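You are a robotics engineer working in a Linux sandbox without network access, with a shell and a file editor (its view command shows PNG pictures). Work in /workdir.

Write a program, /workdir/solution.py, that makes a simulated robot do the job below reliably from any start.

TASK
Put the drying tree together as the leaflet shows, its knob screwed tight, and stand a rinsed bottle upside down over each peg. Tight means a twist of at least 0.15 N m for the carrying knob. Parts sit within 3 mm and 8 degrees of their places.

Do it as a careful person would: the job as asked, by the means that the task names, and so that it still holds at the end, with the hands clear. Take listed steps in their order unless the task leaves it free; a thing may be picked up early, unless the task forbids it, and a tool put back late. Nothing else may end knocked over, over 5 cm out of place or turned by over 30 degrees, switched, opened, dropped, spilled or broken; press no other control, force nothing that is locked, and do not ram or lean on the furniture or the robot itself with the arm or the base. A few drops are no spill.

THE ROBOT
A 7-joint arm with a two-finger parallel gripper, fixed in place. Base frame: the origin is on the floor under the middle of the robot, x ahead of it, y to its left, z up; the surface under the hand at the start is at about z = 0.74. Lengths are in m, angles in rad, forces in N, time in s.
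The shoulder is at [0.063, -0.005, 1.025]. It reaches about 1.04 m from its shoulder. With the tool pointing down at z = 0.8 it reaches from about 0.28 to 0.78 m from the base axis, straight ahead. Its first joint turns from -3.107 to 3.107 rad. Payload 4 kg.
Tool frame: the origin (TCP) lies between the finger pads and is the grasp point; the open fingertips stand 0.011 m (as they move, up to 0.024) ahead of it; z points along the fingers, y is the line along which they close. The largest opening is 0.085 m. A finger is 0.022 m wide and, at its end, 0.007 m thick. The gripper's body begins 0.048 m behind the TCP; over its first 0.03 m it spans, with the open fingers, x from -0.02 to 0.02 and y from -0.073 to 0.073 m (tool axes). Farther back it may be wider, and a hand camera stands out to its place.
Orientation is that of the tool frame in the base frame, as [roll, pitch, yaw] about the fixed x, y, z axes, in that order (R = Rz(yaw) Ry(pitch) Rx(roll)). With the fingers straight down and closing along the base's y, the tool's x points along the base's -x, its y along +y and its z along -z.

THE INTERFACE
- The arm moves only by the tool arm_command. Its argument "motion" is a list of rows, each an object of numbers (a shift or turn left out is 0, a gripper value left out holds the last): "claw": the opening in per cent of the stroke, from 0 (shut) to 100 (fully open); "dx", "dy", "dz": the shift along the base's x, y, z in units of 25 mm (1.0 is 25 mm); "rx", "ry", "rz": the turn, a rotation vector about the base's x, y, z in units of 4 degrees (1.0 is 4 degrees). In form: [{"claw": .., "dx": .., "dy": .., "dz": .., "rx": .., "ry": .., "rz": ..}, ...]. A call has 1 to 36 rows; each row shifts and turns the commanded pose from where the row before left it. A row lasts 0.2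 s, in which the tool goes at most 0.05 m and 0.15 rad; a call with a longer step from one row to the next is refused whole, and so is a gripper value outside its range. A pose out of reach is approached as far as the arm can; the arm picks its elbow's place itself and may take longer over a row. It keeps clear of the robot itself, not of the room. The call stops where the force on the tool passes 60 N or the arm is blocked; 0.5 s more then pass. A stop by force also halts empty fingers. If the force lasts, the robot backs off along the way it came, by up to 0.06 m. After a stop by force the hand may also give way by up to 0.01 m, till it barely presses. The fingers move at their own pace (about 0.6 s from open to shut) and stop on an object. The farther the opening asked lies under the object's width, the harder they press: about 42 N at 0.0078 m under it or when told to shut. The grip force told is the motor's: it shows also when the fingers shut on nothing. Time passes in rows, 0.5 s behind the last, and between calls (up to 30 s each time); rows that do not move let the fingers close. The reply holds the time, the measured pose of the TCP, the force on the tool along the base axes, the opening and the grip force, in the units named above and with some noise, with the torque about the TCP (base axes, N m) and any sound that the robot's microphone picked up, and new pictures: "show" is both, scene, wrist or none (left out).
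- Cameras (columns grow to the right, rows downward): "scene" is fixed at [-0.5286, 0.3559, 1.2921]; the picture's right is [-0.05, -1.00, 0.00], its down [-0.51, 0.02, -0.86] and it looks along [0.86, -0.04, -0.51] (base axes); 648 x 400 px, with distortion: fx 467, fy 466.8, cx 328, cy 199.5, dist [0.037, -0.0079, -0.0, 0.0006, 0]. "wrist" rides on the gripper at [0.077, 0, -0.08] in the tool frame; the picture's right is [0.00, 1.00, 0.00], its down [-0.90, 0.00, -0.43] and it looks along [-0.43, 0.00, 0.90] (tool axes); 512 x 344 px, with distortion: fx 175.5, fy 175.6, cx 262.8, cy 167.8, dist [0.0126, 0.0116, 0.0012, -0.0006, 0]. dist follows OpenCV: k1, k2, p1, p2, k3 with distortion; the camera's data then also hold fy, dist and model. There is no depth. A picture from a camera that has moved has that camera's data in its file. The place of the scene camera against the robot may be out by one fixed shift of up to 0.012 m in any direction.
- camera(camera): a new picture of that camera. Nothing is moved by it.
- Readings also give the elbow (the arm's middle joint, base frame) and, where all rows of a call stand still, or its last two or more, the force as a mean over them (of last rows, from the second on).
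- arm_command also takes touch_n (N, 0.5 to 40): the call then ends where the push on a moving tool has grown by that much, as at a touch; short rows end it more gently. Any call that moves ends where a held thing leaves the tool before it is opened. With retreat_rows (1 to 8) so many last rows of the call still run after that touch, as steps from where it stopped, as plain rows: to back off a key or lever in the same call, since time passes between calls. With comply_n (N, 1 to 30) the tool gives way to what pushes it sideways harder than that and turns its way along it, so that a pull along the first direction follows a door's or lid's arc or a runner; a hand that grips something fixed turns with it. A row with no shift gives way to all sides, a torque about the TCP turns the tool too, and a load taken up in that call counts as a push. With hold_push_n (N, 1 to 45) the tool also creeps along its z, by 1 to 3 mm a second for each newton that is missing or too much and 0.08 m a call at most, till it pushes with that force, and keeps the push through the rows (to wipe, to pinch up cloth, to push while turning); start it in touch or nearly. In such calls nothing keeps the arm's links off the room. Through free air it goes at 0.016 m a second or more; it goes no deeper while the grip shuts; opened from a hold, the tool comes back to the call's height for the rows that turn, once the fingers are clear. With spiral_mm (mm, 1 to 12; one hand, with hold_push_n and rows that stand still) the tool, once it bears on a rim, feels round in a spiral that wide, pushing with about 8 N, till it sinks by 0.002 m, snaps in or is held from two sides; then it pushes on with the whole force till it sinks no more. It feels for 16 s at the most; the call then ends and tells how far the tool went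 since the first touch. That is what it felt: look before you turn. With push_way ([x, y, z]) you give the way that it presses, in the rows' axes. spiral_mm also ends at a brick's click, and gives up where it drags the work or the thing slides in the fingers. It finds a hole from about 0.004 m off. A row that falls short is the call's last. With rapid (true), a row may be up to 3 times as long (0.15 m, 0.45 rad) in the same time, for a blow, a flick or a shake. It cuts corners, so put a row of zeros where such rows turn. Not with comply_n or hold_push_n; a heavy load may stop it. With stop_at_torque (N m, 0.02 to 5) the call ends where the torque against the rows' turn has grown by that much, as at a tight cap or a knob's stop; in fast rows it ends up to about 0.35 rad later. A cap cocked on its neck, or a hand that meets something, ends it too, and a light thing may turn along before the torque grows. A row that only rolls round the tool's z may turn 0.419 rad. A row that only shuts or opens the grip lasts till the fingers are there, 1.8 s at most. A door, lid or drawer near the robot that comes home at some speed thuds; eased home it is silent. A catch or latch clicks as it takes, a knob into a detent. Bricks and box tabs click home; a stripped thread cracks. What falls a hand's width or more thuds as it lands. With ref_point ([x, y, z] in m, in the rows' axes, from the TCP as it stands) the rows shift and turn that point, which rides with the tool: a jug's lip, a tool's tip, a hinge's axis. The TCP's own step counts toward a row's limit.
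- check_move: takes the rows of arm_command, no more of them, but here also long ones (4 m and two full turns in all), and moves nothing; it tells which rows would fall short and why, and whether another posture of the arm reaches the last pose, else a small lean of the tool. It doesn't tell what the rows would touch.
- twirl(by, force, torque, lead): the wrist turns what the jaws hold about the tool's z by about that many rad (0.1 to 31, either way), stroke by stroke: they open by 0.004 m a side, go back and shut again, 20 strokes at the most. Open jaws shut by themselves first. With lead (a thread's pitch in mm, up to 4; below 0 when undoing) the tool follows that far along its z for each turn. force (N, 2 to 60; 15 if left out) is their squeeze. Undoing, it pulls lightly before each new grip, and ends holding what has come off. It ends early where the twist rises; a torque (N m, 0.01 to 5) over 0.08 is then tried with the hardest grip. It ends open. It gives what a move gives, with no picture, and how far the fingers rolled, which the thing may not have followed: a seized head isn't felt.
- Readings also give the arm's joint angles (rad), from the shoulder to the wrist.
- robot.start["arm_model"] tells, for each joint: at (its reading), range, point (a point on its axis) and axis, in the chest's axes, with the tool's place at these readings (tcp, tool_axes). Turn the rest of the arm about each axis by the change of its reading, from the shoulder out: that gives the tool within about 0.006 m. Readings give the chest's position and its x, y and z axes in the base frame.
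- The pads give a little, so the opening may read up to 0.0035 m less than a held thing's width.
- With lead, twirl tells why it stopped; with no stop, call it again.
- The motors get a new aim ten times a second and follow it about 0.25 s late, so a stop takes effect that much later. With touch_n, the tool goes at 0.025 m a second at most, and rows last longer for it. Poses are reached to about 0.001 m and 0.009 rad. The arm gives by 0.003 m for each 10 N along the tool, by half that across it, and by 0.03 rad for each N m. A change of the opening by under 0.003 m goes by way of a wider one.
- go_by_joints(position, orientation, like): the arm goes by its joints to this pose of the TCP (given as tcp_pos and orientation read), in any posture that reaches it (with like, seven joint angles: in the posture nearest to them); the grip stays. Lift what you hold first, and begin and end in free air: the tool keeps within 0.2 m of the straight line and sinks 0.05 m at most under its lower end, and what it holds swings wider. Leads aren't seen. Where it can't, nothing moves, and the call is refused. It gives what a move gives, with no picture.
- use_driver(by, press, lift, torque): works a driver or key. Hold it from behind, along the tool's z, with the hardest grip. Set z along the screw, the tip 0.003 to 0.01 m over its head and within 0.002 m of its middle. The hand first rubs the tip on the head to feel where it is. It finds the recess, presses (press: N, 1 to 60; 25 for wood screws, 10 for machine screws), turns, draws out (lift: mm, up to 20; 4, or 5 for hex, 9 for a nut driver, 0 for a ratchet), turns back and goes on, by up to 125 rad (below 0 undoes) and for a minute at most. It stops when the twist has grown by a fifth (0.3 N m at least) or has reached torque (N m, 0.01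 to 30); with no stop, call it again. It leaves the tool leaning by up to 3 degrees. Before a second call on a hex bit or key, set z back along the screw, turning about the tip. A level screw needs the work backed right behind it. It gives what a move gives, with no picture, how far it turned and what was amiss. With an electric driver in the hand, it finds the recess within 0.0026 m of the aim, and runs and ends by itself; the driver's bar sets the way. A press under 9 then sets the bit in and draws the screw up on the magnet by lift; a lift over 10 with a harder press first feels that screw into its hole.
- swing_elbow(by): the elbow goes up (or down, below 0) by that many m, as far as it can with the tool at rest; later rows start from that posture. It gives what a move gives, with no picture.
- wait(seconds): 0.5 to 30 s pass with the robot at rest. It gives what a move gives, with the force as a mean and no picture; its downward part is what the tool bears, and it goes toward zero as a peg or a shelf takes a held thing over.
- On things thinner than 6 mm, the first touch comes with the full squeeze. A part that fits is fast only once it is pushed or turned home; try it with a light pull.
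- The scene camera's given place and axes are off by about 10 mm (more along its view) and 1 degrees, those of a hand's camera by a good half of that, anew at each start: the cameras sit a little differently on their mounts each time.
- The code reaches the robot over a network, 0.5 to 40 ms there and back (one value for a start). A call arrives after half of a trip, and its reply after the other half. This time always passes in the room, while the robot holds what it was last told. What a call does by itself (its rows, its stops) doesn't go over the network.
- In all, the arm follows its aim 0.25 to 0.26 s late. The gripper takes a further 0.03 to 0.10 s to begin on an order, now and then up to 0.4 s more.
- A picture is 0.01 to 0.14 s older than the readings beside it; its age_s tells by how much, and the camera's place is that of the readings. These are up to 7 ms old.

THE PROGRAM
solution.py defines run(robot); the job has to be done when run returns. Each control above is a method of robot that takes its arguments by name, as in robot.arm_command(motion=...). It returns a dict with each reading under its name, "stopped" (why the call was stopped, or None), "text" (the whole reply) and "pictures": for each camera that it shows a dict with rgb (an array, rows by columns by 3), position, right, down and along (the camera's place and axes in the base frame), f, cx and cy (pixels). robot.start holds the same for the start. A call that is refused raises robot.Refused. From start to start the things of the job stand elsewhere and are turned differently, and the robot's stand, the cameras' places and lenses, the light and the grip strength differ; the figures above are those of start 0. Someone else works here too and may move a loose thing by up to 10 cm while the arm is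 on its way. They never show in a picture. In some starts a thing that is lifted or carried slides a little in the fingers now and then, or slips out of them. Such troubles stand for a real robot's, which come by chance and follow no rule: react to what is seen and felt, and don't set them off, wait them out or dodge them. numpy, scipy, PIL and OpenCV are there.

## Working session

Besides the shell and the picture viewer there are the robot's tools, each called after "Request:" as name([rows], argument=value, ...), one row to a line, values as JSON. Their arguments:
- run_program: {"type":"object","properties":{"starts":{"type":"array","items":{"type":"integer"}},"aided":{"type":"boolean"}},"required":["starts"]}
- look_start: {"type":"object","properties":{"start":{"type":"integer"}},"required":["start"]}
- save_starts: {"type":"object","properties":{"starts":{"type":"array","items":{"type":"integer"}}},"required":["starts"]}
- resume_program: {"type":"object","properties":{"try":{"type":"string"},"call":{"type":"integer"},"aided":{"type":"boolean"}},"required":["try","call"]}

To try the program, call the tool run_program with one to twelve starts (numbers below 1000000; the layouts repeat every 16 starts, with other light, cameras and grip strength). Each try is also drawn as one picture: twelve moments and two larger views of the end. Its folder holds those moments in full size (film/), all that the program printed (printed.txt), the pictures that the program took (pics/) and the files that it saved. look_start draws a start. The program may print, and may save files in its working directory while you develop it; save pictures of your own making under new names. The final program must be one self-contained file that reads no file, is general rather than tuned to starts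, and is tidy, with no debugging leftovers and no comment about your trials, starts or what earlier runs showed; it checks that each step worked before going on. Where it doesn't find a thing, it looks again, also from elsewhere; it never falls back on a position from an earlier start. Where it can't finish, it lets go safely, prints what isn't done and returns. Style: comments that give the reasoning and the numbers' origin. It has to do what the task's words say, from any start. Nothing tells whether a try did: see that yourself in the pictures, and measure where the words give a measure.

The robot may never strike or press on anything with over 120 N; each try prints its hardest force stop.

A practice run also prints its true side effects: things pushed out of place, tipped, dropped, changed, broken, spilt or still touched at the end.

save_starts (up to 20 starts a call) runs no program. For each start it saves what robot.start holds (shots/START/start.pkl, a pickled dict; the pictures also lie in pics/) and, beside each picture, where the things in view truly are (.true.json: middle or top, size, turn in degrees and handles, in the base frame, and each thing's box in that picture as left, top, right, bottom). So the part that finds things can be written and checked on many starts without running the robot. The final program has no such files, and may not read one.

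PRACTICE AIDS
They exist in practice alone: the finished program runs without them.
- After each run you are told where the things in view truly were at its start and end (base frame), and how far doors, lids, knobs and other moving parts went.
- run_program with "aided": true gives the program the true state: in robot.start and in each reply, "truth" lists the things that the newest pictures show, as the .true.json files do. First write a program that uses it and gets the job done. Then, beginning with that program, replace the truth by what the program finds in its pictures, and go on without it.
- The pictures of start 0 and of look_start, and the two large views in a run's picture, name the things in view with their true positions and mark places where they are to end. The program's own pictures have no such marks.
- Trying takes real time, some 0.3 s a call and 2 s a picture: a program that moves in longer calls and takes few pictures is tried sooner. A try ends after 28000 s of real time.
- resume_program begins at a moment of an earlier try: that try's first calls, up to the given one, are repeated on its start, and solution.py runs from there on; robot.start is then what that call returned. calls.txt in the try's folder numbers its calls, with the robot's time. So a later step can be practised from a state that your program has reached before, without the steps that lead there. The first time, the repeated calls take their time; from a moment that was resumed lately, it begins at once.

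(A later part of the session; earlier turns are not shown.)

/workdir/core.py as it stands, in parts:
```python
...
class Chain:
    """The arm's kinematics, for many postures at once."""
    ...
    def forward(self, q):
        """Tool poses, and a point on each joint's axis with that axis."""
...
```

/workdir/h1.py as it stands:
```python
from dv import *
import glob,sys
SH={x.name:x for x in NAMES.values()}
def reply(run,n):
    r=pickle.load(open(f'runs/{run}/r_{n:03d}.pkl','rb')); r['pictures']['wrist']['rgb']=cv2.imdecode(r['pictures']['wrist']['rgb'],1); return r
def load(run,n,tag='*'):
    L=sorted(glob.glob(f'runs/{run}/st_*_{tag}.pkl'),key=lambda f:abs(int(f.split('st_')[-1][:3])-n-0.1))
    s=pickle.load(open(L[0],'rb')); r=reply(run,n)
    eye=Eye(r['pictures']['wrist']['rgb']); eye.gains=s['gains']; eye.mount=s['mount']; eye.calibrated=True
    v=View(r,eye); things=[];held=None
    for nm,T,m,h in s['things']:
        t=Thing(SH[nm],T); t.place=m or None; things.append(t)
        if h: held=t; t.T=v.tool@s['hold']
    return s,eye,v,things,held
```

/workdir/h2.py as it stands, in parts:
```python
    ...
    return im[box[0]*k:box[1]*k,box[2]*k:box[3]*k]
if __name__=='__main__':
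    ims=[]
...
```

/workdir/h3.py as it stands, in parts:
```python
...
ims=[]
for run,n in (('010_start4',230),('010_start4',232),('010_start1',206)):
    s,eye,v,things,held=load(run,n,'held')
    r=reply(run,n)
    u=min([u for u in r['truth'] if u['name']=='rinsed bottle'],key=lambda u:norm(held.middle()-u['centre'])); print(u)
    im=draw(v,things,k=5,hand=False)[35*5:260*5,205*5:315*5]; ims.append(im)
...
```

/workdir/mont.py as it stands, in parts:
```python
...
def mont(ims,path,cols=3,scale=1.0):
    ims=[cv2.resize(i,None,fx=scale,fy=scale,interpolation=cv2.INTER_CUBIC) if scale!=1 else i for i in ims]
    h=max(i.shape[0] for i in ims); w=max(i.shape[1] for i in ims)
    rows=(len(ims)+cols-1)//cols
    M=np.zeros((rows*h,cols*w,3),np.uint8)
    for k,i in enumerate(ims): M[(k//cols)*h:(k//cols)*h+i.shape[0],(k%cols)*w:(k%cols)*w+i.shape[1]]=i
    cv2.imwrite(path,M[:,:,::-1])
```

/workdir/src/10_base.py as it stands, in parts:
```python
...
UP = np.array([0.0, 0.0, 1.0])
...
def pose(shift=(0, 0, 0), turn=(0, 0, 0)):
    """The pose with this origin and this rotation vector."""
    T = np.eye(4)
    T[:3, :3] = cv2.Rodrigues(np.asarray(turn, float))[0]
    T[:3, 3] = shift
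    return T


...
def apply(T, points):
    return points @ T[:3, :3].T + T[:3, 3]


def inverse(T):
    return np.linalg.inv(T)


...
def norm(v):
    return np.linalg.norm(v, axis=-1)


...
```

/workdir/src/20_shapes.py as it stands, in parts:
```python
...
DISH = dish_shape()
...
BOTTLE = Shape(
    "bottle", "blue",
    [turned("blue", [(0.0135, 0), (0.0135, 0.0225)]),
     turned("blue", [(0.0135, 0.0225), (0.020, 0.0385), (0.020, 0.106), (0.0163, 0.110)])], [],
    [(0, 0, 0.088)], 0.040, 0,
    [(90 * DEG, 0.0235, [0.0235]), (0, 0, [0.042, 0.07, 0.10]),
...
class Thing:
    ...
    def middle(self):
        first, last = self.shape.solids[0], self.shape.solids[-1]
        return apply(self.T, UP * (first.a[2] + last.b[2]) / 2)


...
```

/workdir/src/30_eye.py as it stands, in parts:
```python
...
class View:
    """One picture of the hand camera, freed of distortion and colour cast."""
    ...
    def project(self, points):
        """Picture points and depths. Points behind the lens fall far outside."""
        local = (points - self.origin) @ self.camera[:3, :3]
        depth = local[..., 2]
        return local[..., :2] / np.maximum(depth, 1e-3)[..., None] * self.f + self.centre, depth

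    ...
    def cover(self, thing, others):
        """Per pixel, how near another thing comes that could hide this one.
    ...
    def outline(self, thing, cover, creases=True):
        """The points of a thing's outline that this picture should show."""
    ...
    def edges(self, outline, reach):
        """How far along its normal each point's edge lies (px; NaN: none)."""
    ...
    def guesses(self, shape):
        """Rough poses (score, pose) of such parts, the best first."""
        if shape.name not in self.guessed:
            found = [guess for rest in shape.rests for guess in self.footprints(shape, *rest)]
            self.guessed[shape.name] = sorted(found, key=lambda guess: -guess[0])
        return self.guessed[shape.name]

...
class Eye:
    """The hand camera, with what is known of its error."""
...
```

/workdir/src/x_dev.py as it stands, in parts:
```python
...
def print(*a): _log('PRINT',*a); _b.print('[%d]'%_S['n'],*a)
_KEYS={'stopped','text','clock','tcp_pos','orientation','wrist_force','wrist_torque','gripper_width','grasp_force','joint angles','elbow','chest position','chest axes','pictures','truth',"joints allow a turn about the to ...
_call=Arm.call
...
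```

View /workdir/v/m1.png

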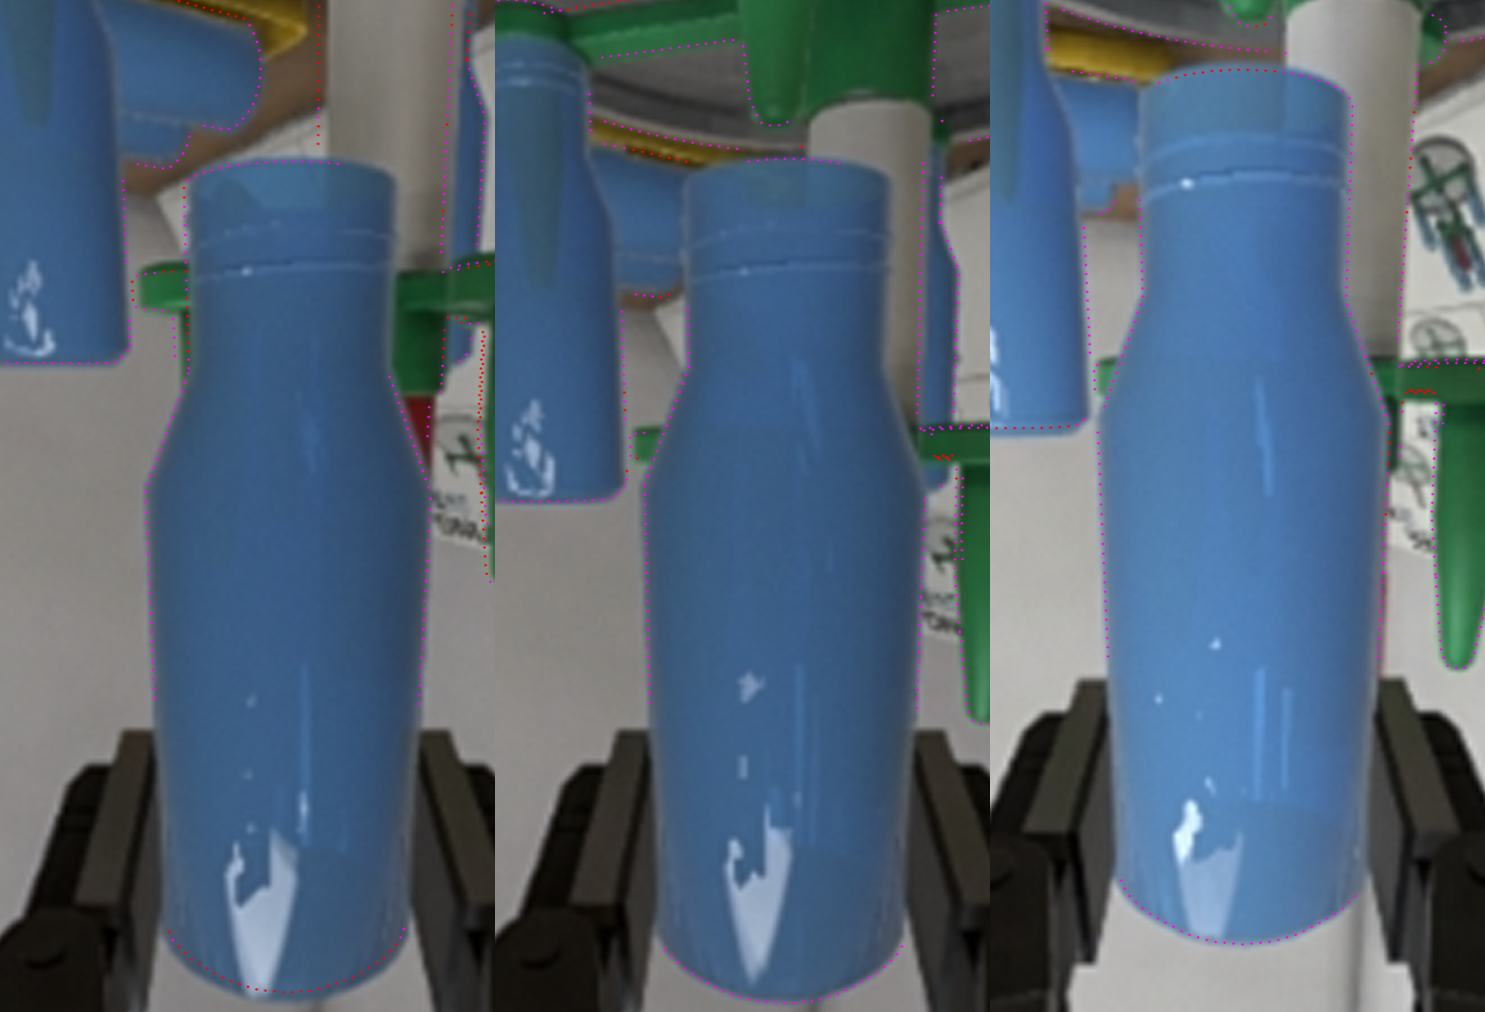

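```bash
cd /workdir && for r in 1 2 4; do awk '/^TAKE bottle/{f=1;g=1} /TRACK bottle/&&f{t=$0;f=0} /^PUT/{p=$0} /HELD bottle/&&g{print substr(t,15,48) "|" substr(p,index(p,"slant"),9) "|" substr($0,14,110);g=0}' runs/010_start$r/log.txt; done
```

```text
 [-1.2  0.3 -1.1] lean 89.5/90 136/0.99|slant 80 | [-1.  -0.1 -0.8] lean 0.7/179 181/0.96 change [ 0.5 -0.1 -0.5  0.1 -0.5 -0.4] 
 [-1.1  0.1 -0.8] lean 90.0/90 128/1.00|slant 70 | [-0.2  0.4 -0.5] lean 0.4/179 172/0.98 change [ 0.6 -0.6 -0.9  0.2  0.2 -0.4] 
 [-1.   0.7 -1.2] lean 91.8/90 137/1.00|slant 80 | [-0.5  0.4  0.4] lean 0.6/178 174/0.91 change [ 0.6  0.8 -1.5 -0.  -0.4  0.2] 
 [-1.3  0.7 -0.3] lean 91.7/90 128/1.00|slant 70 | [-0.4 -0.1  0.3] lean 0.3/178 159/0.98 change [ 0.1 -0.8 -0.2  0.2 -0.1 -0.5] 
 [-0.8 -0.1 -1. ] lean 90.4/90 133/1.00|slant 80 | [-0.6  1.   0.3] lean 0.3/179 132/0.97 change [-0.5  0.3 -0.9  0.  -0.4 -0. ] 
 [-0.5  0.8 -0.3] lean 92.3/90 128/1.00|slant 70 | [-0.7  0.4  0.2] lean 0.4/177 154/0.94 change [-0.1  0.2  0.8  0.1 -0.3 -0.2] 
 [-1.  -0.4 -1.5] lean 90.0/90 121/1.00|slant 55 | [-0.4  1.  -0.8] lean 0.8/179 156/0.99 change [ 0.6 -0.9 -0.7  0.5  0.4 -0.6] 
 [-0.9  0.3 -0.9] lean 90.2/90 124/0.99|slant 62 | [-0.9  0.3 -0.3] lean 1.1/178 165/0.98 change [ 1.2 -1.2 -0.   0.4  0.3 -0.8] 
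 [-1.3 -0.4 -0.8] lean 89.4/90 120/1.00|slant 70 | [ 0.2 -0.   0. ] lean 0.4/179 121/1.00 change [ 0.8 -0.5 -0.6  0.1  0.3 -0.4] 
 [-1.3  0.5 -1. ] lean 89.8/90 121/1.00|slant 70 | [-1.   0.4 -0.5] lean 0.3/180 112/1.00 change [ 0.4  0.  -0.   0.1  0.  -0.2] 
 [-0.3 -0.7 -0.6] lean 89.9/90 128/1.00|slant 70 | [-0.4 -0.8  0. ] lean 0.1/179 153/0.95 change [ 0.7  0.8 -1.8 -0.1  0.1  0.2] 
 [ 0.2  0.2 -1.3] lean 89.8/90 122/1.00|slant 55 | [ 0.2 -0.4 -0.5] lean 0.7/179 143/0.99 change [ 0.5 -0.8 -0.5  0.2  0.5 -0.3] 
 [-0.3 -1.  -0.7] lean 89.5/90 124/1.00|slant 62 | [ 0.4 -0.1 -0.6] lean 0.9/178 162/0.90 change [ 0.6  1.3 -0.6 -0.4  0.4  0.7] 
 [ 0.4 -0.4 -1.3] lean 90.2/90 120/1.00|slant 55 | [-0.3 -0.1  0.5] lean 0.5/179 101/0.97 change [ 1.3 -0.1 -0.6  0.2  0.3 -0.2] 
 [-0.5 -0.2 -0.7] lean 89.8/90 123/1.00|slant 62 | [-0.6 -0.5 -0.8] lean 0.5/180 155/0.97 change [ 0.6  0.  -0.2 -0.   0.4  0.1] 
 [ 0.3 -0.7 -1.6] lean 90.4/90 121/1.00|slant 55 | [-0.7 -0.5 -0.2] lean 0.7/179 156/0.90 change [ 1.3 -0.6 -1.2  0.2  0.4 -0.3] 
 [-0.6 -0.3 -0.6] lean 91.5/90 120/1.00|slant 70 | [-0.3 -1.1  0.3] lean 0.4/178 163/0.97 change [ 0.3 -0.6 -0.8  0.1 -0.  -0.4] 
 [ 0.1 -0.1  0.8] lean 92.7/90 116/0.98|slant 70 | [ 0.1 -0.7 -0.2] lean 0.3/177 165/0.98 change [-1.1  0.4  0.  -0.  -0.6  0. ] 
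 [-0.1 -0.1 -1. ] lean 90.0/90 122/1.00|slant 55 | [ 0.4 -0.9  0.5] lean 0.3/179 72/1.00 change [ 0.   0.5  0.4 -0.1  0.   0.1] 
 [-0.3 -0.5 -1.2] lean 89.6/90 135/0.99|slant 80 | [ 0.2  0.4 -0.1] lean 0.9/179 179/0.94 change [ 0.5 -0.6 -0.2  0.1 -0.6 -0.5] 
 [-0.4 -0.8 -1.4] lean 89.9/90 133/1.00|slant 80 | [ 0.1 -1.3  0.1] lean 0.4/179 154/0.95 change [ 0.5  0.4 -1.8 -0.1 -0.3  0.3] 
 [-0.6 -0.5 -0.9] lean 89.7/90 113/1.00|slant 80 | [-0.1 -0.5 -0.8] lean 0.1/180 95/0.68 change [-0.6  0.1 -0.7 -0.  -0.1 -0.1] 
 [-0.8 -0.9 -1. ] lean 90.9/90 134/0.99|slant 80 | [ 1.2 -0.1 -0.6] lean 5.5/178 143/0.99 change [-0.5  0.3  5.8 -0.  -5.4  0.2] SLID
```

```bash
cd /workdir && cat > h4.py <<'E'
from h1 import *
def collect(runs):
  out=[]
  for run in runs:
    for f in sorted(glob.glob(f'runs/{run}/st_*_held.pkl')):
        n=int(f.split('st_')[-1][:3])
        s,eye,v,things,held=load(run,n,'held')
        if held.shape is not BOTTLE: continue
        r=reply(run,n)
        u=min([u for u in r['truth'] if u['name']=='rinsed bottle'],key=lambda u:norm(held.middle()-u['centre']))
        out.append((run,n,s,eye,v,things,held,u))
  return out
if __name__=='__main__':
  for run in ('010_start1','010_start2','010_start4'):
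    rows=[]
    for run,n,s,eye,v,things,held,u in collect([run]):
        if u['tilt']<179: continue
        held.T=pose(np.array(u['centre'])-UP*.055)
        l=v.outline(held,v.cover(held,things)); e=v.edges(l,4); d=v.project(l.points)[1]
        loc=apply(inverse(held.T),l.points); side=abs(l.normals[:,0])>.85; end=abs(l.normals[:,1])>.85
        rows+= [(z,m*dd/175*1e3,m,0 if sd else 1 if en else 2) for z,m,dd,sd,en in zip(loc[:,2]*1e3,e,d,side,end) if m==m]
    R=np.array(rows); print(run,len(R))
    for a,b in ((0.2,8),(8,16),(16,22),(22,30),(30,38),(38,50),(50,62),(62,75),(75,90)):
        k=(R[:,0]>=a)&(R[:,0]<b)&(R[:,3]==0)
        if k.sum(): print('  side',a,b,k.sum(),'%.2f mm %.2f px'%(R[k,1].mean(),R[k,2].mean()))
    for nm,k in (('mouth',(R[:,0]<1)&(R[:,3]==1)),('base',(R[:,0]>100)&(R[:,3]==1)),('base corner',(R[:,0]>100)&(R[:,3]==2))): print('  ',nm,k.sum(),'%.2f mm %.2f px'%(R[k,1].mean(),R[k,2].mean()),'z',R[k,0].mean().round(1))
E
python3 h4.py
```

```text
010_start1 2566
  side 0.2 8 148 0.00 mm -0.00 px
  side 8 16 182 -0.10 mm -0.16 px
  side 16 22 140 -0.38 mm -0.57 px
  side 22 30 211 0.14 mm 0.21 px
  side 30 38 190 0.11 mm 0.16 px
  side 38 50 275 -0.27 mm -0.40 px
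  side 50 62 303 -0.24 mm -0.34 px
  side 62 75 273 -0.26 mm -0.38 px
  side 75 90 8 0.12 mm 0.16 px
   mouth 131 0.70 mm 1.24 px z 0.0
   base 411 -0.16 mm -0.25 px z 109.9
   base corner 188 0.08 mm 0.11 px z 107.2
010_start2 2219
  side 0.2 8 98 0.12 mm 0.17 px
  side 8 16 133 0.11 mm 0.16 px
  side 16 22 109 -0.29 mm -0.39 px
  side 22 30 174 0.25 mm 0.35 px
  side 30 38 137 0.23 mm 0.33 px
  side 38 50 229 -0.21 mm -0.29 px
  side 50 62 244 -0.19 mm -0.27 px
  side 62 75 291 -0.18 mm -0.26 px
  side 75 90 13 -0.06 mm -0.08 px
   mouth 145 0.53 mm 0.82 px z 0.0
   base 398 -0.09 mm -0.14 px z 110.0
   base corner 149 -0.01 mm -0.01 px z 108.1
010_start4 1161
  side 0.2 8 68 0.09 mm 0.09 px
  side 8 16 78 -0.04 mm -0.12 px
  side 16 22 55 -0.21 mm -0.37 px
  side 22 30 74 -0.05 mm -0.08 px
  side 30 38 80 -0.06 mm -0.09 px
  side 38 50 139 -0.11 mm -0.22 px
  side 50 62 129 -0.12 mm -0.20 px
  side 62 75 83 -0.07 mm -0.11 px
   mouth 106 0.32 mm 0.68 px z 0.0
   base 161 -0.00 mm 0.02 px z 109.2
   base corner 84 -0.12 mm -0.16 px z 106.2
```

```bash
cd /workdir && python3 - <<'E'
from h1 import *
for n in (230,232,237,240,247,258):
    r=reply('010_start4',n); print(n,r['wrist_force'],r.get('mean force'),r['wrist_torque'])
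print(r['text'][:1200])
E
sed -n '/^  33[6-8] /,/^  362 /p' runs/010_start2/log.txt | cut -c1-200
```

```text
230 [0.0, -0.6, 0.1] [0.24, -0.23, -0.53] [-0.01, -0.02, 0.02]
232 [0.5, -0.5, -0.2] [0.12, 0.23, -0.43] [-0.02, -0.01, -0.02]
237 [2.9, -1.2, 0.9] [2.95, -1.22, 1.0] [-0.09, -0.34, -0.01]
240 [0.4, -0.1, -0.7] [-0.06, 0.05, -0.09] [0.02, 0.01, -0.02]
247 [2.8, -1.5, 0.3] [2.22, -0.9, 0.43] [-0.04, -0.24, 0.0]
258 [2.2, -0.6, -0.2] [2.36, -0.02, -0.68] [-0.01, -0.22, -0.01]
clock: 646.8
tcp_pos: [0.3014, 0.3763, 0.8754]
orientation: [-3.121, 1.299, 2.899]
wrist_force: [2.2, -0.6, -0.2]
mean force: [2.36, -0.02, -0.68]
wrist_torque: [-0.01, -0.22, -0.01]
gripper_width: 0.0381
grasp_force: 36.5
joint angles: [1.635, 0.993, -0.052, 1.81, 1.164, 1.466, 0.309]
elbow: [0.0457, 0.3542, 1.2555]
joints allow a turn about the tool's z of: [5.236, -2.793]
chest position: [0.0001, -0.0001, 1.0246]
chest axes: [[1.0, 0.0, -0.0001], [0.0, 1.0, 0.0], [0.0001, 0.0, 1.0]]
  336 804s go_by    d [ 31.4  55.  -68.6] q [-0.72, 0.48, 0.01, 1.95, -0.89, 1.66, -0.57] z313.0 F [0.3, -0.5, -1.0] w38.3 
  337 805s arm_c  pic  d [ 0.   0.2 -0.1] z312.9 F [0.3, -0.3, 0.7] w38.3 
  HELD bottle [-0.3 -1.1  0.3] lean 0.4/178 163/0.97 change [ 0.3 -0.6 -0.8  0.1 -0.  -0.4] 
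  TREE drip d [ 0.2 -1.2 -0.3] lean 0.0/0 yaw 0.3 0/0.00 large  [ 1.1 -1.3 -0.4] lean 0.2/0 yaw 0.6 0/0.00 small  [ 0.1 -1.  -0.3] lean 0.3/0 yaw -0.2 2/0.00
  338 806s arm_c    d [0.  0.  0.1] res [0. 0. 0. 0. 0. 0.] z313.0 F [0.2, -0.8, -0.9] w38.3 
PRINT Trouble: the dish is no longer where it was
  339 806s arm_c  pic  d [ 0.   0.  -0.1] z312.9 F [-0.6, 0.1, 0.0] w38.3 
  340 810s go_by    d [-30.4 -55.3  68.1] q [-0.99, 0.33, -0.0, 1.95, -0.89, 1.81, -0.57] z381.0 F [-1.4, 0.1, 0.8] w38.3 
  341 REFUSED go_by_joints go_by_joints was refused: it found no way there; nothing moved [-0.99, 0.33, -0.0, 1.95, -0.89, 1.81, -0.57] -> [-0.37, -0.03, 0.0, 1.82, 0.0, 1.35, 1.52]
PRINT A look is left out: go_by_joints was refused: it found no way there; nothing moved
  342 812s go_by    d [ -13.8   14.7 -114.3] q [-0.57, 0.19, -0.02, 1.95, -0.47, 1.35, -0.2] z266.7 F [0.1, 0.1, -1.0] w38.3 
  343 814s go_by    d [ 89.  -21.   13.2] q [-0.24, 0.04, -0.1, 1.95, -0.04, 0.9, 0.15] z279.9 F [0.3, -0.2, -0.2] w38.3 
  344 815s arm_c  pic  d [ 0.  -0.1 -0.4] z279.5 F [0.7, 0.1, -0.4] w38.3 
  345 820s go_by    d [40.6  0.2  0.7] q [-0.08, 0.3, 0.03, 1.59, -0.0, 1.25, -1.29] z280.2 F [0.2, -0.3, 0.6] w38.3 
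  346 821s arm_c  pic  d [ 0.   0.  -0.2] z280.0 F [0.0, -0.5, 0.1] w38.3 
  347 822s go_by    d [-31.4   4.7  40.5] q [-0.07, 0.2, 0.03, 1.59, -0.0, 1.35, -1.3] z320.5 F [0.8, 0.0, 0.3] w38.3 
  348 830s go_by    d [-108.6  183.7   29.6] q [0.26, 0.02, -0.22, 1.7, 0.01, 1.42, 0.9] z350.1 F [0.5, 0.4, 0.8] w38.3 
  349 831s go_by    d [ 60.   31.6 -70.6] q [0.48, 0.21, -0.0, 1.71, 0.0, 1.22, 0.91] z279.5 F [0.0, 0.3, 0.4] w38.3 
  350 832s arm_c  pic  d [-0.3 -0.1  0.3] z279.8 F [-0.3, -0.1, 0.4] w38.3 
  351 837s go_by    d [40.6  0.   0.2] q [0.53, 0.15, 0.0, 1.82, 0.16, 0.96, -0.61] z280.0 F [-0.3, 0.0, -0.4] w38.3 
  352 837s arm_c  pic  d [ 0.  -0.1 -0.1] z279.9 F [-0.2, 0.6, -0.4] w38.3 
  353 843s go_by    d [39.5  0.4  0.1] q [0.43, 0.38, 0.03, 1.47, -0.01, 1.3, -1.79] z280.0 F [-0.5, 0.4, 0.3] w38.3 
  354 843s arm_c  pic  d [ 0.   0.  -0.1] z279.9 F [0.1, -0.6, -0.4] w38.3 
  355 847s go_by    d [-97.8  68.9  65.8] q [0.66, 0.23, 0.01, 1.47, -0.0, 1.44, -1.79] z345.7 F [0.5, 0.1, -0.5] w38.3 
  356 853s go_by    d [  96.9 -248.5  -33.3] q [0.01, 0.27, 0.02, 1.52, -0.0, 1.35, 0.13] z312.4 F [0.5, -0.2, 0.0] w38.3 
  357 859s go_by    d [ -78.9 -260.7  -32.6] q [-0.68, 0.31, -0.04, 1.57, 0.01, 1.26, 2.04] z279.8 F [-0.4, 0.8, -0.7] w38.3 
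  358 860s arm_c  pic  d [0.1 0.2 0. ] z279.8 F [-0.3, -0.9, -0.8] w38.3 
  359 864s go_by    d [39.9 -0.2  0.1] q [-0.68, 0.25, 0.04, 1.69, -0.22, 1.02, 0.82] z279.9 F [0.4, 0.2, 0.1] w38.3 
  360 865s arm_c  pic  d [ 0.  -0.1  0. ] z279.9 F [0.1, 0.7, 0.3] w38.3 
DISH drip d [ 0.2 -1.2 -0.3] lean 0.0/0 yaw 0.3
PRINT Trouble: the drip dish was not found
  361 866s arm_c  pic  d [0.  0.1 0. ] z279.9 F [-0.4, 0.3, 0.4] w38.3 
  362 867s go_by    d [ 11.2 129.6  56.9] q [-0.44, 0.1, 0.03, 1.69, -0.21, 1.17, 0.81] z336.8 F [0.1, -0.5, -1.5] w38.3 
```

```bash
cd /workdir && sed -n '1,50p' runs/010_start3/log.txt | cut -c1-150; python3 - <<'E'
from h1 import *
ims=[reply('010_start3',n)['pictures']['wrist']['rgb'] for n in (2,5,7,9,11,13,15,17,19)]
mont(ims,'v/m1.png',3,1)
E
```

```text
  1 1s arm_c claw100   d [0. 0. 0.] z291.1 F [0.3, 0.1, -0.3] w85.2 
  2 2s arm_c  pic  d [0. 0. 0.] z291.1 F [0.3, 0.0, -0.5] w85.2 
  3 3s arm_c    d [ 0.1 -1.2 58.2] res [ 0.1 -1.2 -0.7  0.1 -0.   0. ] z349.3 F [0.4, -0.1, -0.6] w85.2 
  4 5s go_by    d [-0.4 -0.1  0.7] q [0.85, 0.17, -0.06, 1.52, 0.01, 1.45, 1.57] z350.0 F [0.3, 0.0, 0.2] w85.2 
  5 6s arm_c  pic  d [ 0.1 -0.1 -0.1] z349.9 F [-1.0, -0.6, -0.6] w85.2 
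  6 11s go_by    d [ 0.1  0.1 -0.2] q [0.85, -0.08, -0.04, 1.85, -0.02, 1.01, 0.04] z349.7 F [0.5, -0.2, 0.5] w85.2 
  7 12s arm_c  pic  d [ 0.   0.  -0.1] z349.6 F [-0.1, 0.1, -1.2] w85.2 
  8 17s go_by    d [-0.1  0.5 -0.1] q [0.88, 0.17, -0.02, 1.53, 0.0, 1.44, -1.56] z349.5 F [0.7, -0.1, 0.1] w85.2 
  9 18s arm_c  pic  d [0.2 0.  0.2] z349.7 F [0.0, -0.6, 0.0] w85.2 
  10 20s go_by    d [  10.8   42.1 -149.7] q [0.95, 0.38, 0.02, 1.74, -0.01, 1.02, -1.91] z200.0 F [-0.8, 0.1, 0.1] w85.2 
  11 21s arm_c  pic  d [ 0.8 -0.5 -0.1] z199.9 F [-0.5, 0.6, -0.2] w85.2 
  12 25s go_by    d [-0.5  0.1  0. ] q [0.93, 0.38, -0.01, 1.75, 0.0, 1.01, -0.76] z199.9 F [0.2, -0.1, -0.3] w85.2 
  13 26s arm_c  pic  d [0.  0.  0.1] z200.0 F [0.0, 0.0, -0.6] w85.2 
  14 30s go_by    d [ 0.2 -0.2 -0.2] q [0.92, 0.38, -0.03, 1.75, 0.02, 1.01, 0.42] z199.8 F [0.1, 0.1, 0.0] w85.2 
  15 31s arm_c  pic  d [0. 0. 0.] z199.8 F [-0.5, 0.3, -0.3] w85.2 
  16 35s go_by    d [0.1 0.1 0.4] q [0.91, 0.38, -0.04, 1.75, 0.02, 1.01, 1.58] z200.2 F [0.1, 0.6, 0.0] w85.2 
  17 36s arm_c  pic  d [0.  0.1 0.1] z200.3 F [0.7, 0.1, -0.2] w85.2 
  18 40s go_by    d [ 169.  -114.2   79.4] q [0.46, 0.25, 0.02, 1.69, -0.11, 0.95, 0.39] z279.7 F [0.1, 0.5, -0.7] w85.2 
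  19 41s arm_c  pic  d [-0.1  0.1  0. ] z279.7 F [-0.5, -0.2, -0.1] w85.2 
  20 48s go_by    d [-153.  -224.7  -79.9] q [-0.04, 0.04, -0.05, 2.2, 0.0, 0.9, 2.53] z199.8 F [0.0, 0.5, 0.0] w85.2 
  21 48s arm_c  pic  d [0.1 0.2 0. ] z199.8 F [-0.2, 1.0, -0.1] w85.2 
  22 52s go_by    d [ 0.2 -0.2  0.2] q [0.0, 0.05, -0.01, 2.2, 0.0, 0.9, 1.36] z200.0 F [0.7, -0.7, 0.8] w85.2 
  23 53s arm_c  pic  d [0. 0. 0.] z200.0 F [-0.9, -0.9, -0.3] w85.2 
  24 58s go_by    d [-0.1  0.4  0.2] q [0.04, 0.04, 0.03, 2.2, -0.0, 0.9, 0.18] z200.2 F [-0.4, 0.9, 1.4] w85.2 
  25 58s arm_c  pic  d [-0.1  0.   0. ] z200.2 F [0.0, 0.0, 0.4] w85.2 
  26 62s go_by    d [ 0.1 -0.3  0.1] q [0.08, 0.04, 0.08, 2.2, -0.01, 0.9, -0.98] z200.3 F [-0.3, -0.3, -0.7] w85.2 
  27 63s arm_c  pic  d [0. 0. 0.] z200.3 F [0.1, -0.4, -0.7] w85.2 
PRINT A look is left out: no free pose within reach
  28 68s go_by    d [-91.1 149.   79.3] q [0.67, -0.35, -0.01, 2.25, -0.04, 0.99, 0.13] z279.6 F [0.0, 0.1, 0.6] w85.2 
  29 68s arm_c  pic  d [0.2 0.  0. ] z279.6 F [-0.6, -0.1, 0.5] w85.2 
  30 73s go_by    d [ 69.7 190.9 -79.9] q [0.9, 0.38, -0.06, 1.75, 0.03, 1.01, 1.57] z199.7 F [1.1, -1.1, -0.1] w85.2 
  31 74s arm_c  pic  d [ 0.1 -0.1  0.3] z200.0 F [-0.2, 0.2, -0.8] w85.2 
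  32 78s go_by    d [ 0.7 -0.2  0.1] q [0.95, 0.38, 0.0, 1.75, -0.0, 1.01, 0.44] z200.1 F [-0.1, -0.4, -0.4] w85.2 
  33 79s arm_c  pic  d [ 0.  -0.1 -0.2] z199.9 F [0.1, -0.3, 0.6] w85.2 
  34 83s go_by    d [-0.5  0.3  0.1] q [0.95, 0.38, -0.0, 1.75, 0.0, 1.02, -0.76] z200.0 F [-0.1, 0.3, -0.4] w85.2 
  35 84s arm_c  pic  d [ 0.4 -0.1 -0.1] z199.9 F [-0.2, -0.6, 0.5] w85.2 
  36 88s go_by    d [-0.1 -0.1  0.1] q [0.95, 0.37, 0.0, 1.76, -0.0, 1.01, -1.93] z200.0 F [0.2, 0.1, 0.1] w85.2 
  37 89s arm_c  pic  d [ 0.  -0.1  0. ] z200.0 F [0.6, 1.0, 0.5] w85.2 
  38 96s go_by    d [ 169.4 -114.    80.6] q [0.41, 0.25, -0.05, 1.69, -0.09, 0.96, 0.37] z280.6 F [0.0, -0.3, 0.1] w85.2 
  39 97s arm_c  pic  d [-0.1  0.  -0.3] z280.3 F [0.1, -0.9, -0.9] w85.2 
  40 104s go_by    d [-152.8 -225.   -80.7] q [-0.03, 0.03, -0.04, 2.21, 0.0, 0.89, 2.52] z199.6 F [0.1, 0.0, 0.2] w85.2 
  41 105s arm_c  pic  d [0.1 0.  0.1] z199.7 F [0.0, -0.1, 0.3] w85.2 
  42 109s go_by    d [ 0.2 -0.1  0.1] q [0.0, 0.04, -0.01, 2.21, 0.0, 0.9, 1.36] z199.8 F [0.9, 0.1, -0.5] w85.2 
  43 110s arm_c  pic  d [0.  0.  0.1] z199.9 F [0.7, 0.2, 0.0] w85.2 
  44 114s go_by    d [-0.4 -0.2 -0.1] q [0.04, 0.03, 0.03, 2.21, -0.0, 0.9, 0.18] z199.8 F [-0.3, 0.1, 0.7] w85.2 
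  45 114s arm_c  pic  d [0.  0.  0.1] z199.9 F [-0.1, -0.4, 0.4] w85.2 
  46 118s go_by    d [ 0.   0.1 -0.1] q [0.06, 0.03, 0.06, 2.21, -0.0, 0.9, -0.98] z199.8 F [-0.6, 0.0, -0.2] w85.2 
  47 119s arm_c  pic  d [0.1 0.  0.1] z199.9 F [1.5, 0.8, -0.7] w85.2 
  48 127s go_by    d [135.7   7.3 134.9] q [-0.08, 0.07, 0.05, 1.73, -0.22, 1.16, 0.86] z334.8 F [-0.7, 0.3, 0.4] w85.2 
  49 128s go_by    d [  34.  -121.5  -55. ] q [-0.37, 0.22, 0.01, 1.73, -0.22, 1.02, 0.86] z279.8 F [0.1, 0.1, 0.1] w85.2 
```

View /workdir/v/m1.png

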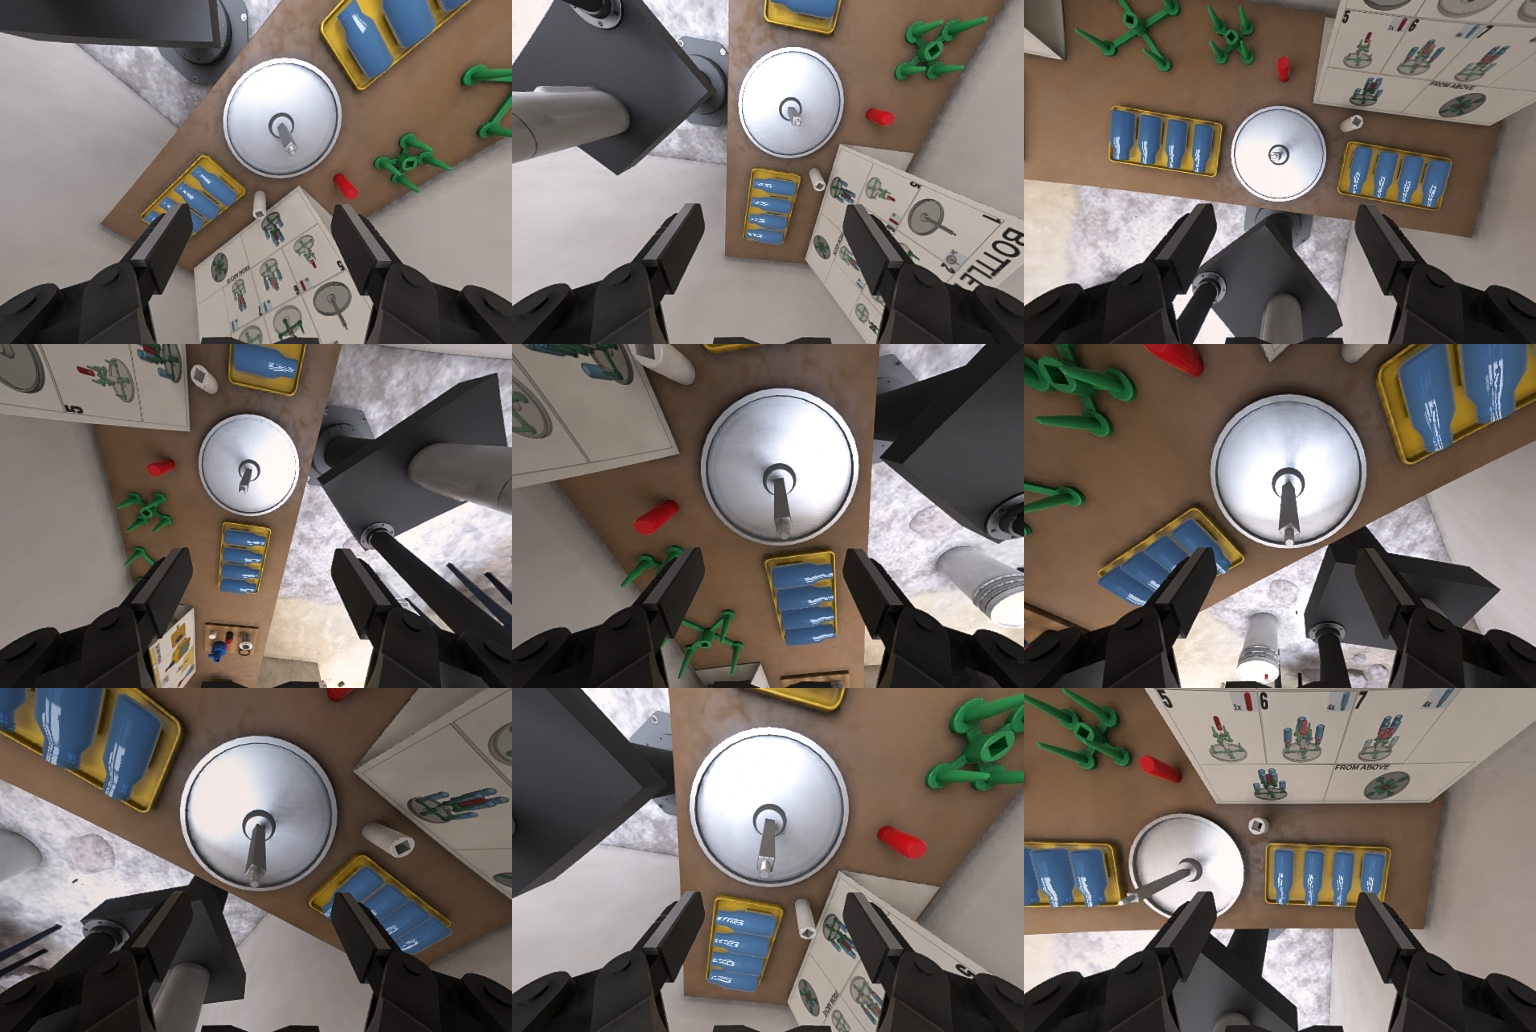

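```bash
cd /workdir && cat > h5.py <<'E'
from h1 import *
ims=[]
for run,ns in (('010_start3',(2,5,7,9,11,13,15,17,19,21)),('010_start2',(339,344,346,350,352,354,358,360))):
    for n in ns:
        r=reply(run,n); eye=Eye(reply(run,2)['pictures']['wrist']['rgb']); v=View(r,eye)
        print(run,n,[(round(float(s),2),T[:2,3].round(3).tolist()) for s,T in v.guesses(DISH)[:3]])
        if run[-1]=='2' and n in(344,346,350): ims+=[np.clip(v.rgb,0,255).astype(np.uint8),np.dstack([v.masks['grey']*v.open*255]*3).astype(np.uint8)]
mont(ims[0::2]+ims[1::2],'v/m1.png',3,1)
E
python3 h5.py
```

```text
010_start3 2 [(0.5, [0.308, 0.342])]
010_start3 5 [(0.46, [0.311, 0.339])]
010_start3 7 [(0.43, [0.309, 0.345])]
010_start3 9 [(0.6, [0.308, 0.342]), (0.48, [0.278, 0.024])]
010_start3 11 [(0.61, [0.306, 0.342]), (0.44, [0.096, 0.204])]
010_start3 13 [(0.7, [0.302, 0.341])]
010_start3 15 [(0.59, [0.302, 0.343]), (0.45, [0.56, 0.355])]
010_start3 17 [(0.53, [0.301, 0.334]), (0.43, [0.265, 0.352])]
010_start3 19 [(0.56, [0.324, 0.004]), (0.5, [0.3, 0.352])]
010_start3 21 []
010_start2 339 []
010_start2 344 []
010_start2 346 [(0.43, [0.17, -0.163])]
010_start2 350 []
010_start2 352 [(0.44, [0.634, -0.089])]
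010_start2 354 []
010_start2 358 []
010_start2 360 [(0.6, [0.405, 0.077])]
```

View /workdir/v/m1.png

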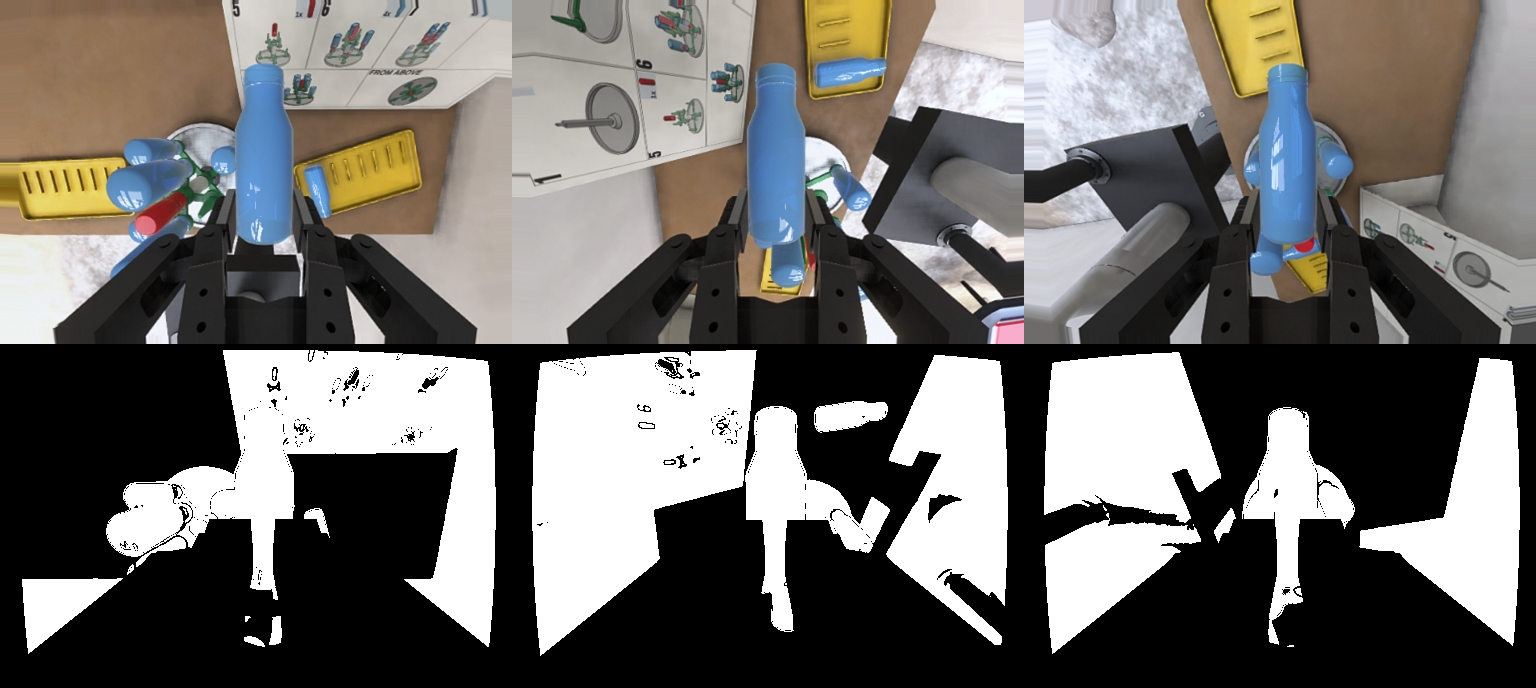

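```bash
cd /workdir && grep -h REFUSED runs/010_*/log.txt | cut -c60-200; python3 - <<'E'
from h1 import *
st=pickle.load(open('shots/2/start.pkl','rb')); C=Chain(st)
a=np.array([-0.99, 0.33, -0.0, 1.95, -0.89, 1.81, -0.57]); b=np.array([-0.37, -0.03, 0.0, 1.82, 0.0, 1.35, 1.52])
T,P,_=C.forward(np.linspace(a,b,9)); print(T[:,:3,3]); print(C.low,C.high)
E
```

```text
nd no way there; nothing moved [-0.99, 0.33, -0.0, 1.95, -0.89, 1.81, -0.57] -> [-0.37, -0.03, 0.0, 1.82, 0.0, 1.35, 1.52]
nd no way there; nothing moved [-0.98, 0.33, -0.0, 1.95, -0.89, 1.81, -0.58] -> [-0.37, -0.03, 0.0, 1.82, 0.0, 1.35, 1.52]
nd no way there; nothing moved [-0.99, 0.32, -0.01, 1.96, -0.89, 1.8, -0.57] -> [-0.37, -0.03, 0.0, 1.82, 0.0, 1.35, 1.92]
nd no way there; nothing moved [-0.99, 0.33, -0.01, 1.94, -0.88, 1.81, -0.57] -> [-0.12, 0.12, 0.0, 1.82, 0.0, 1.2, 1.12]
[[ 0.36 -0.04  1.12]
 [ 0.35 -0.02  1.1 ]
 [ 0.33 -0.02  1.08]
 [ 0.32 -0.02  1.06]
 [ 0.31 -0.03  1.05]
 [ 0.31 -0.05  1.05]
 [ 0.31 -0.07  1.05]
 [ 0.32 -0.09  1.05]
 [ 0.34 -0.11  1.07]]
[-3.05 -2.2  -3.05  0.03 -3.05 -2.04 -3.05] [3.05 2.2  3.05 2.53 3.05 2.04 3.05]
```

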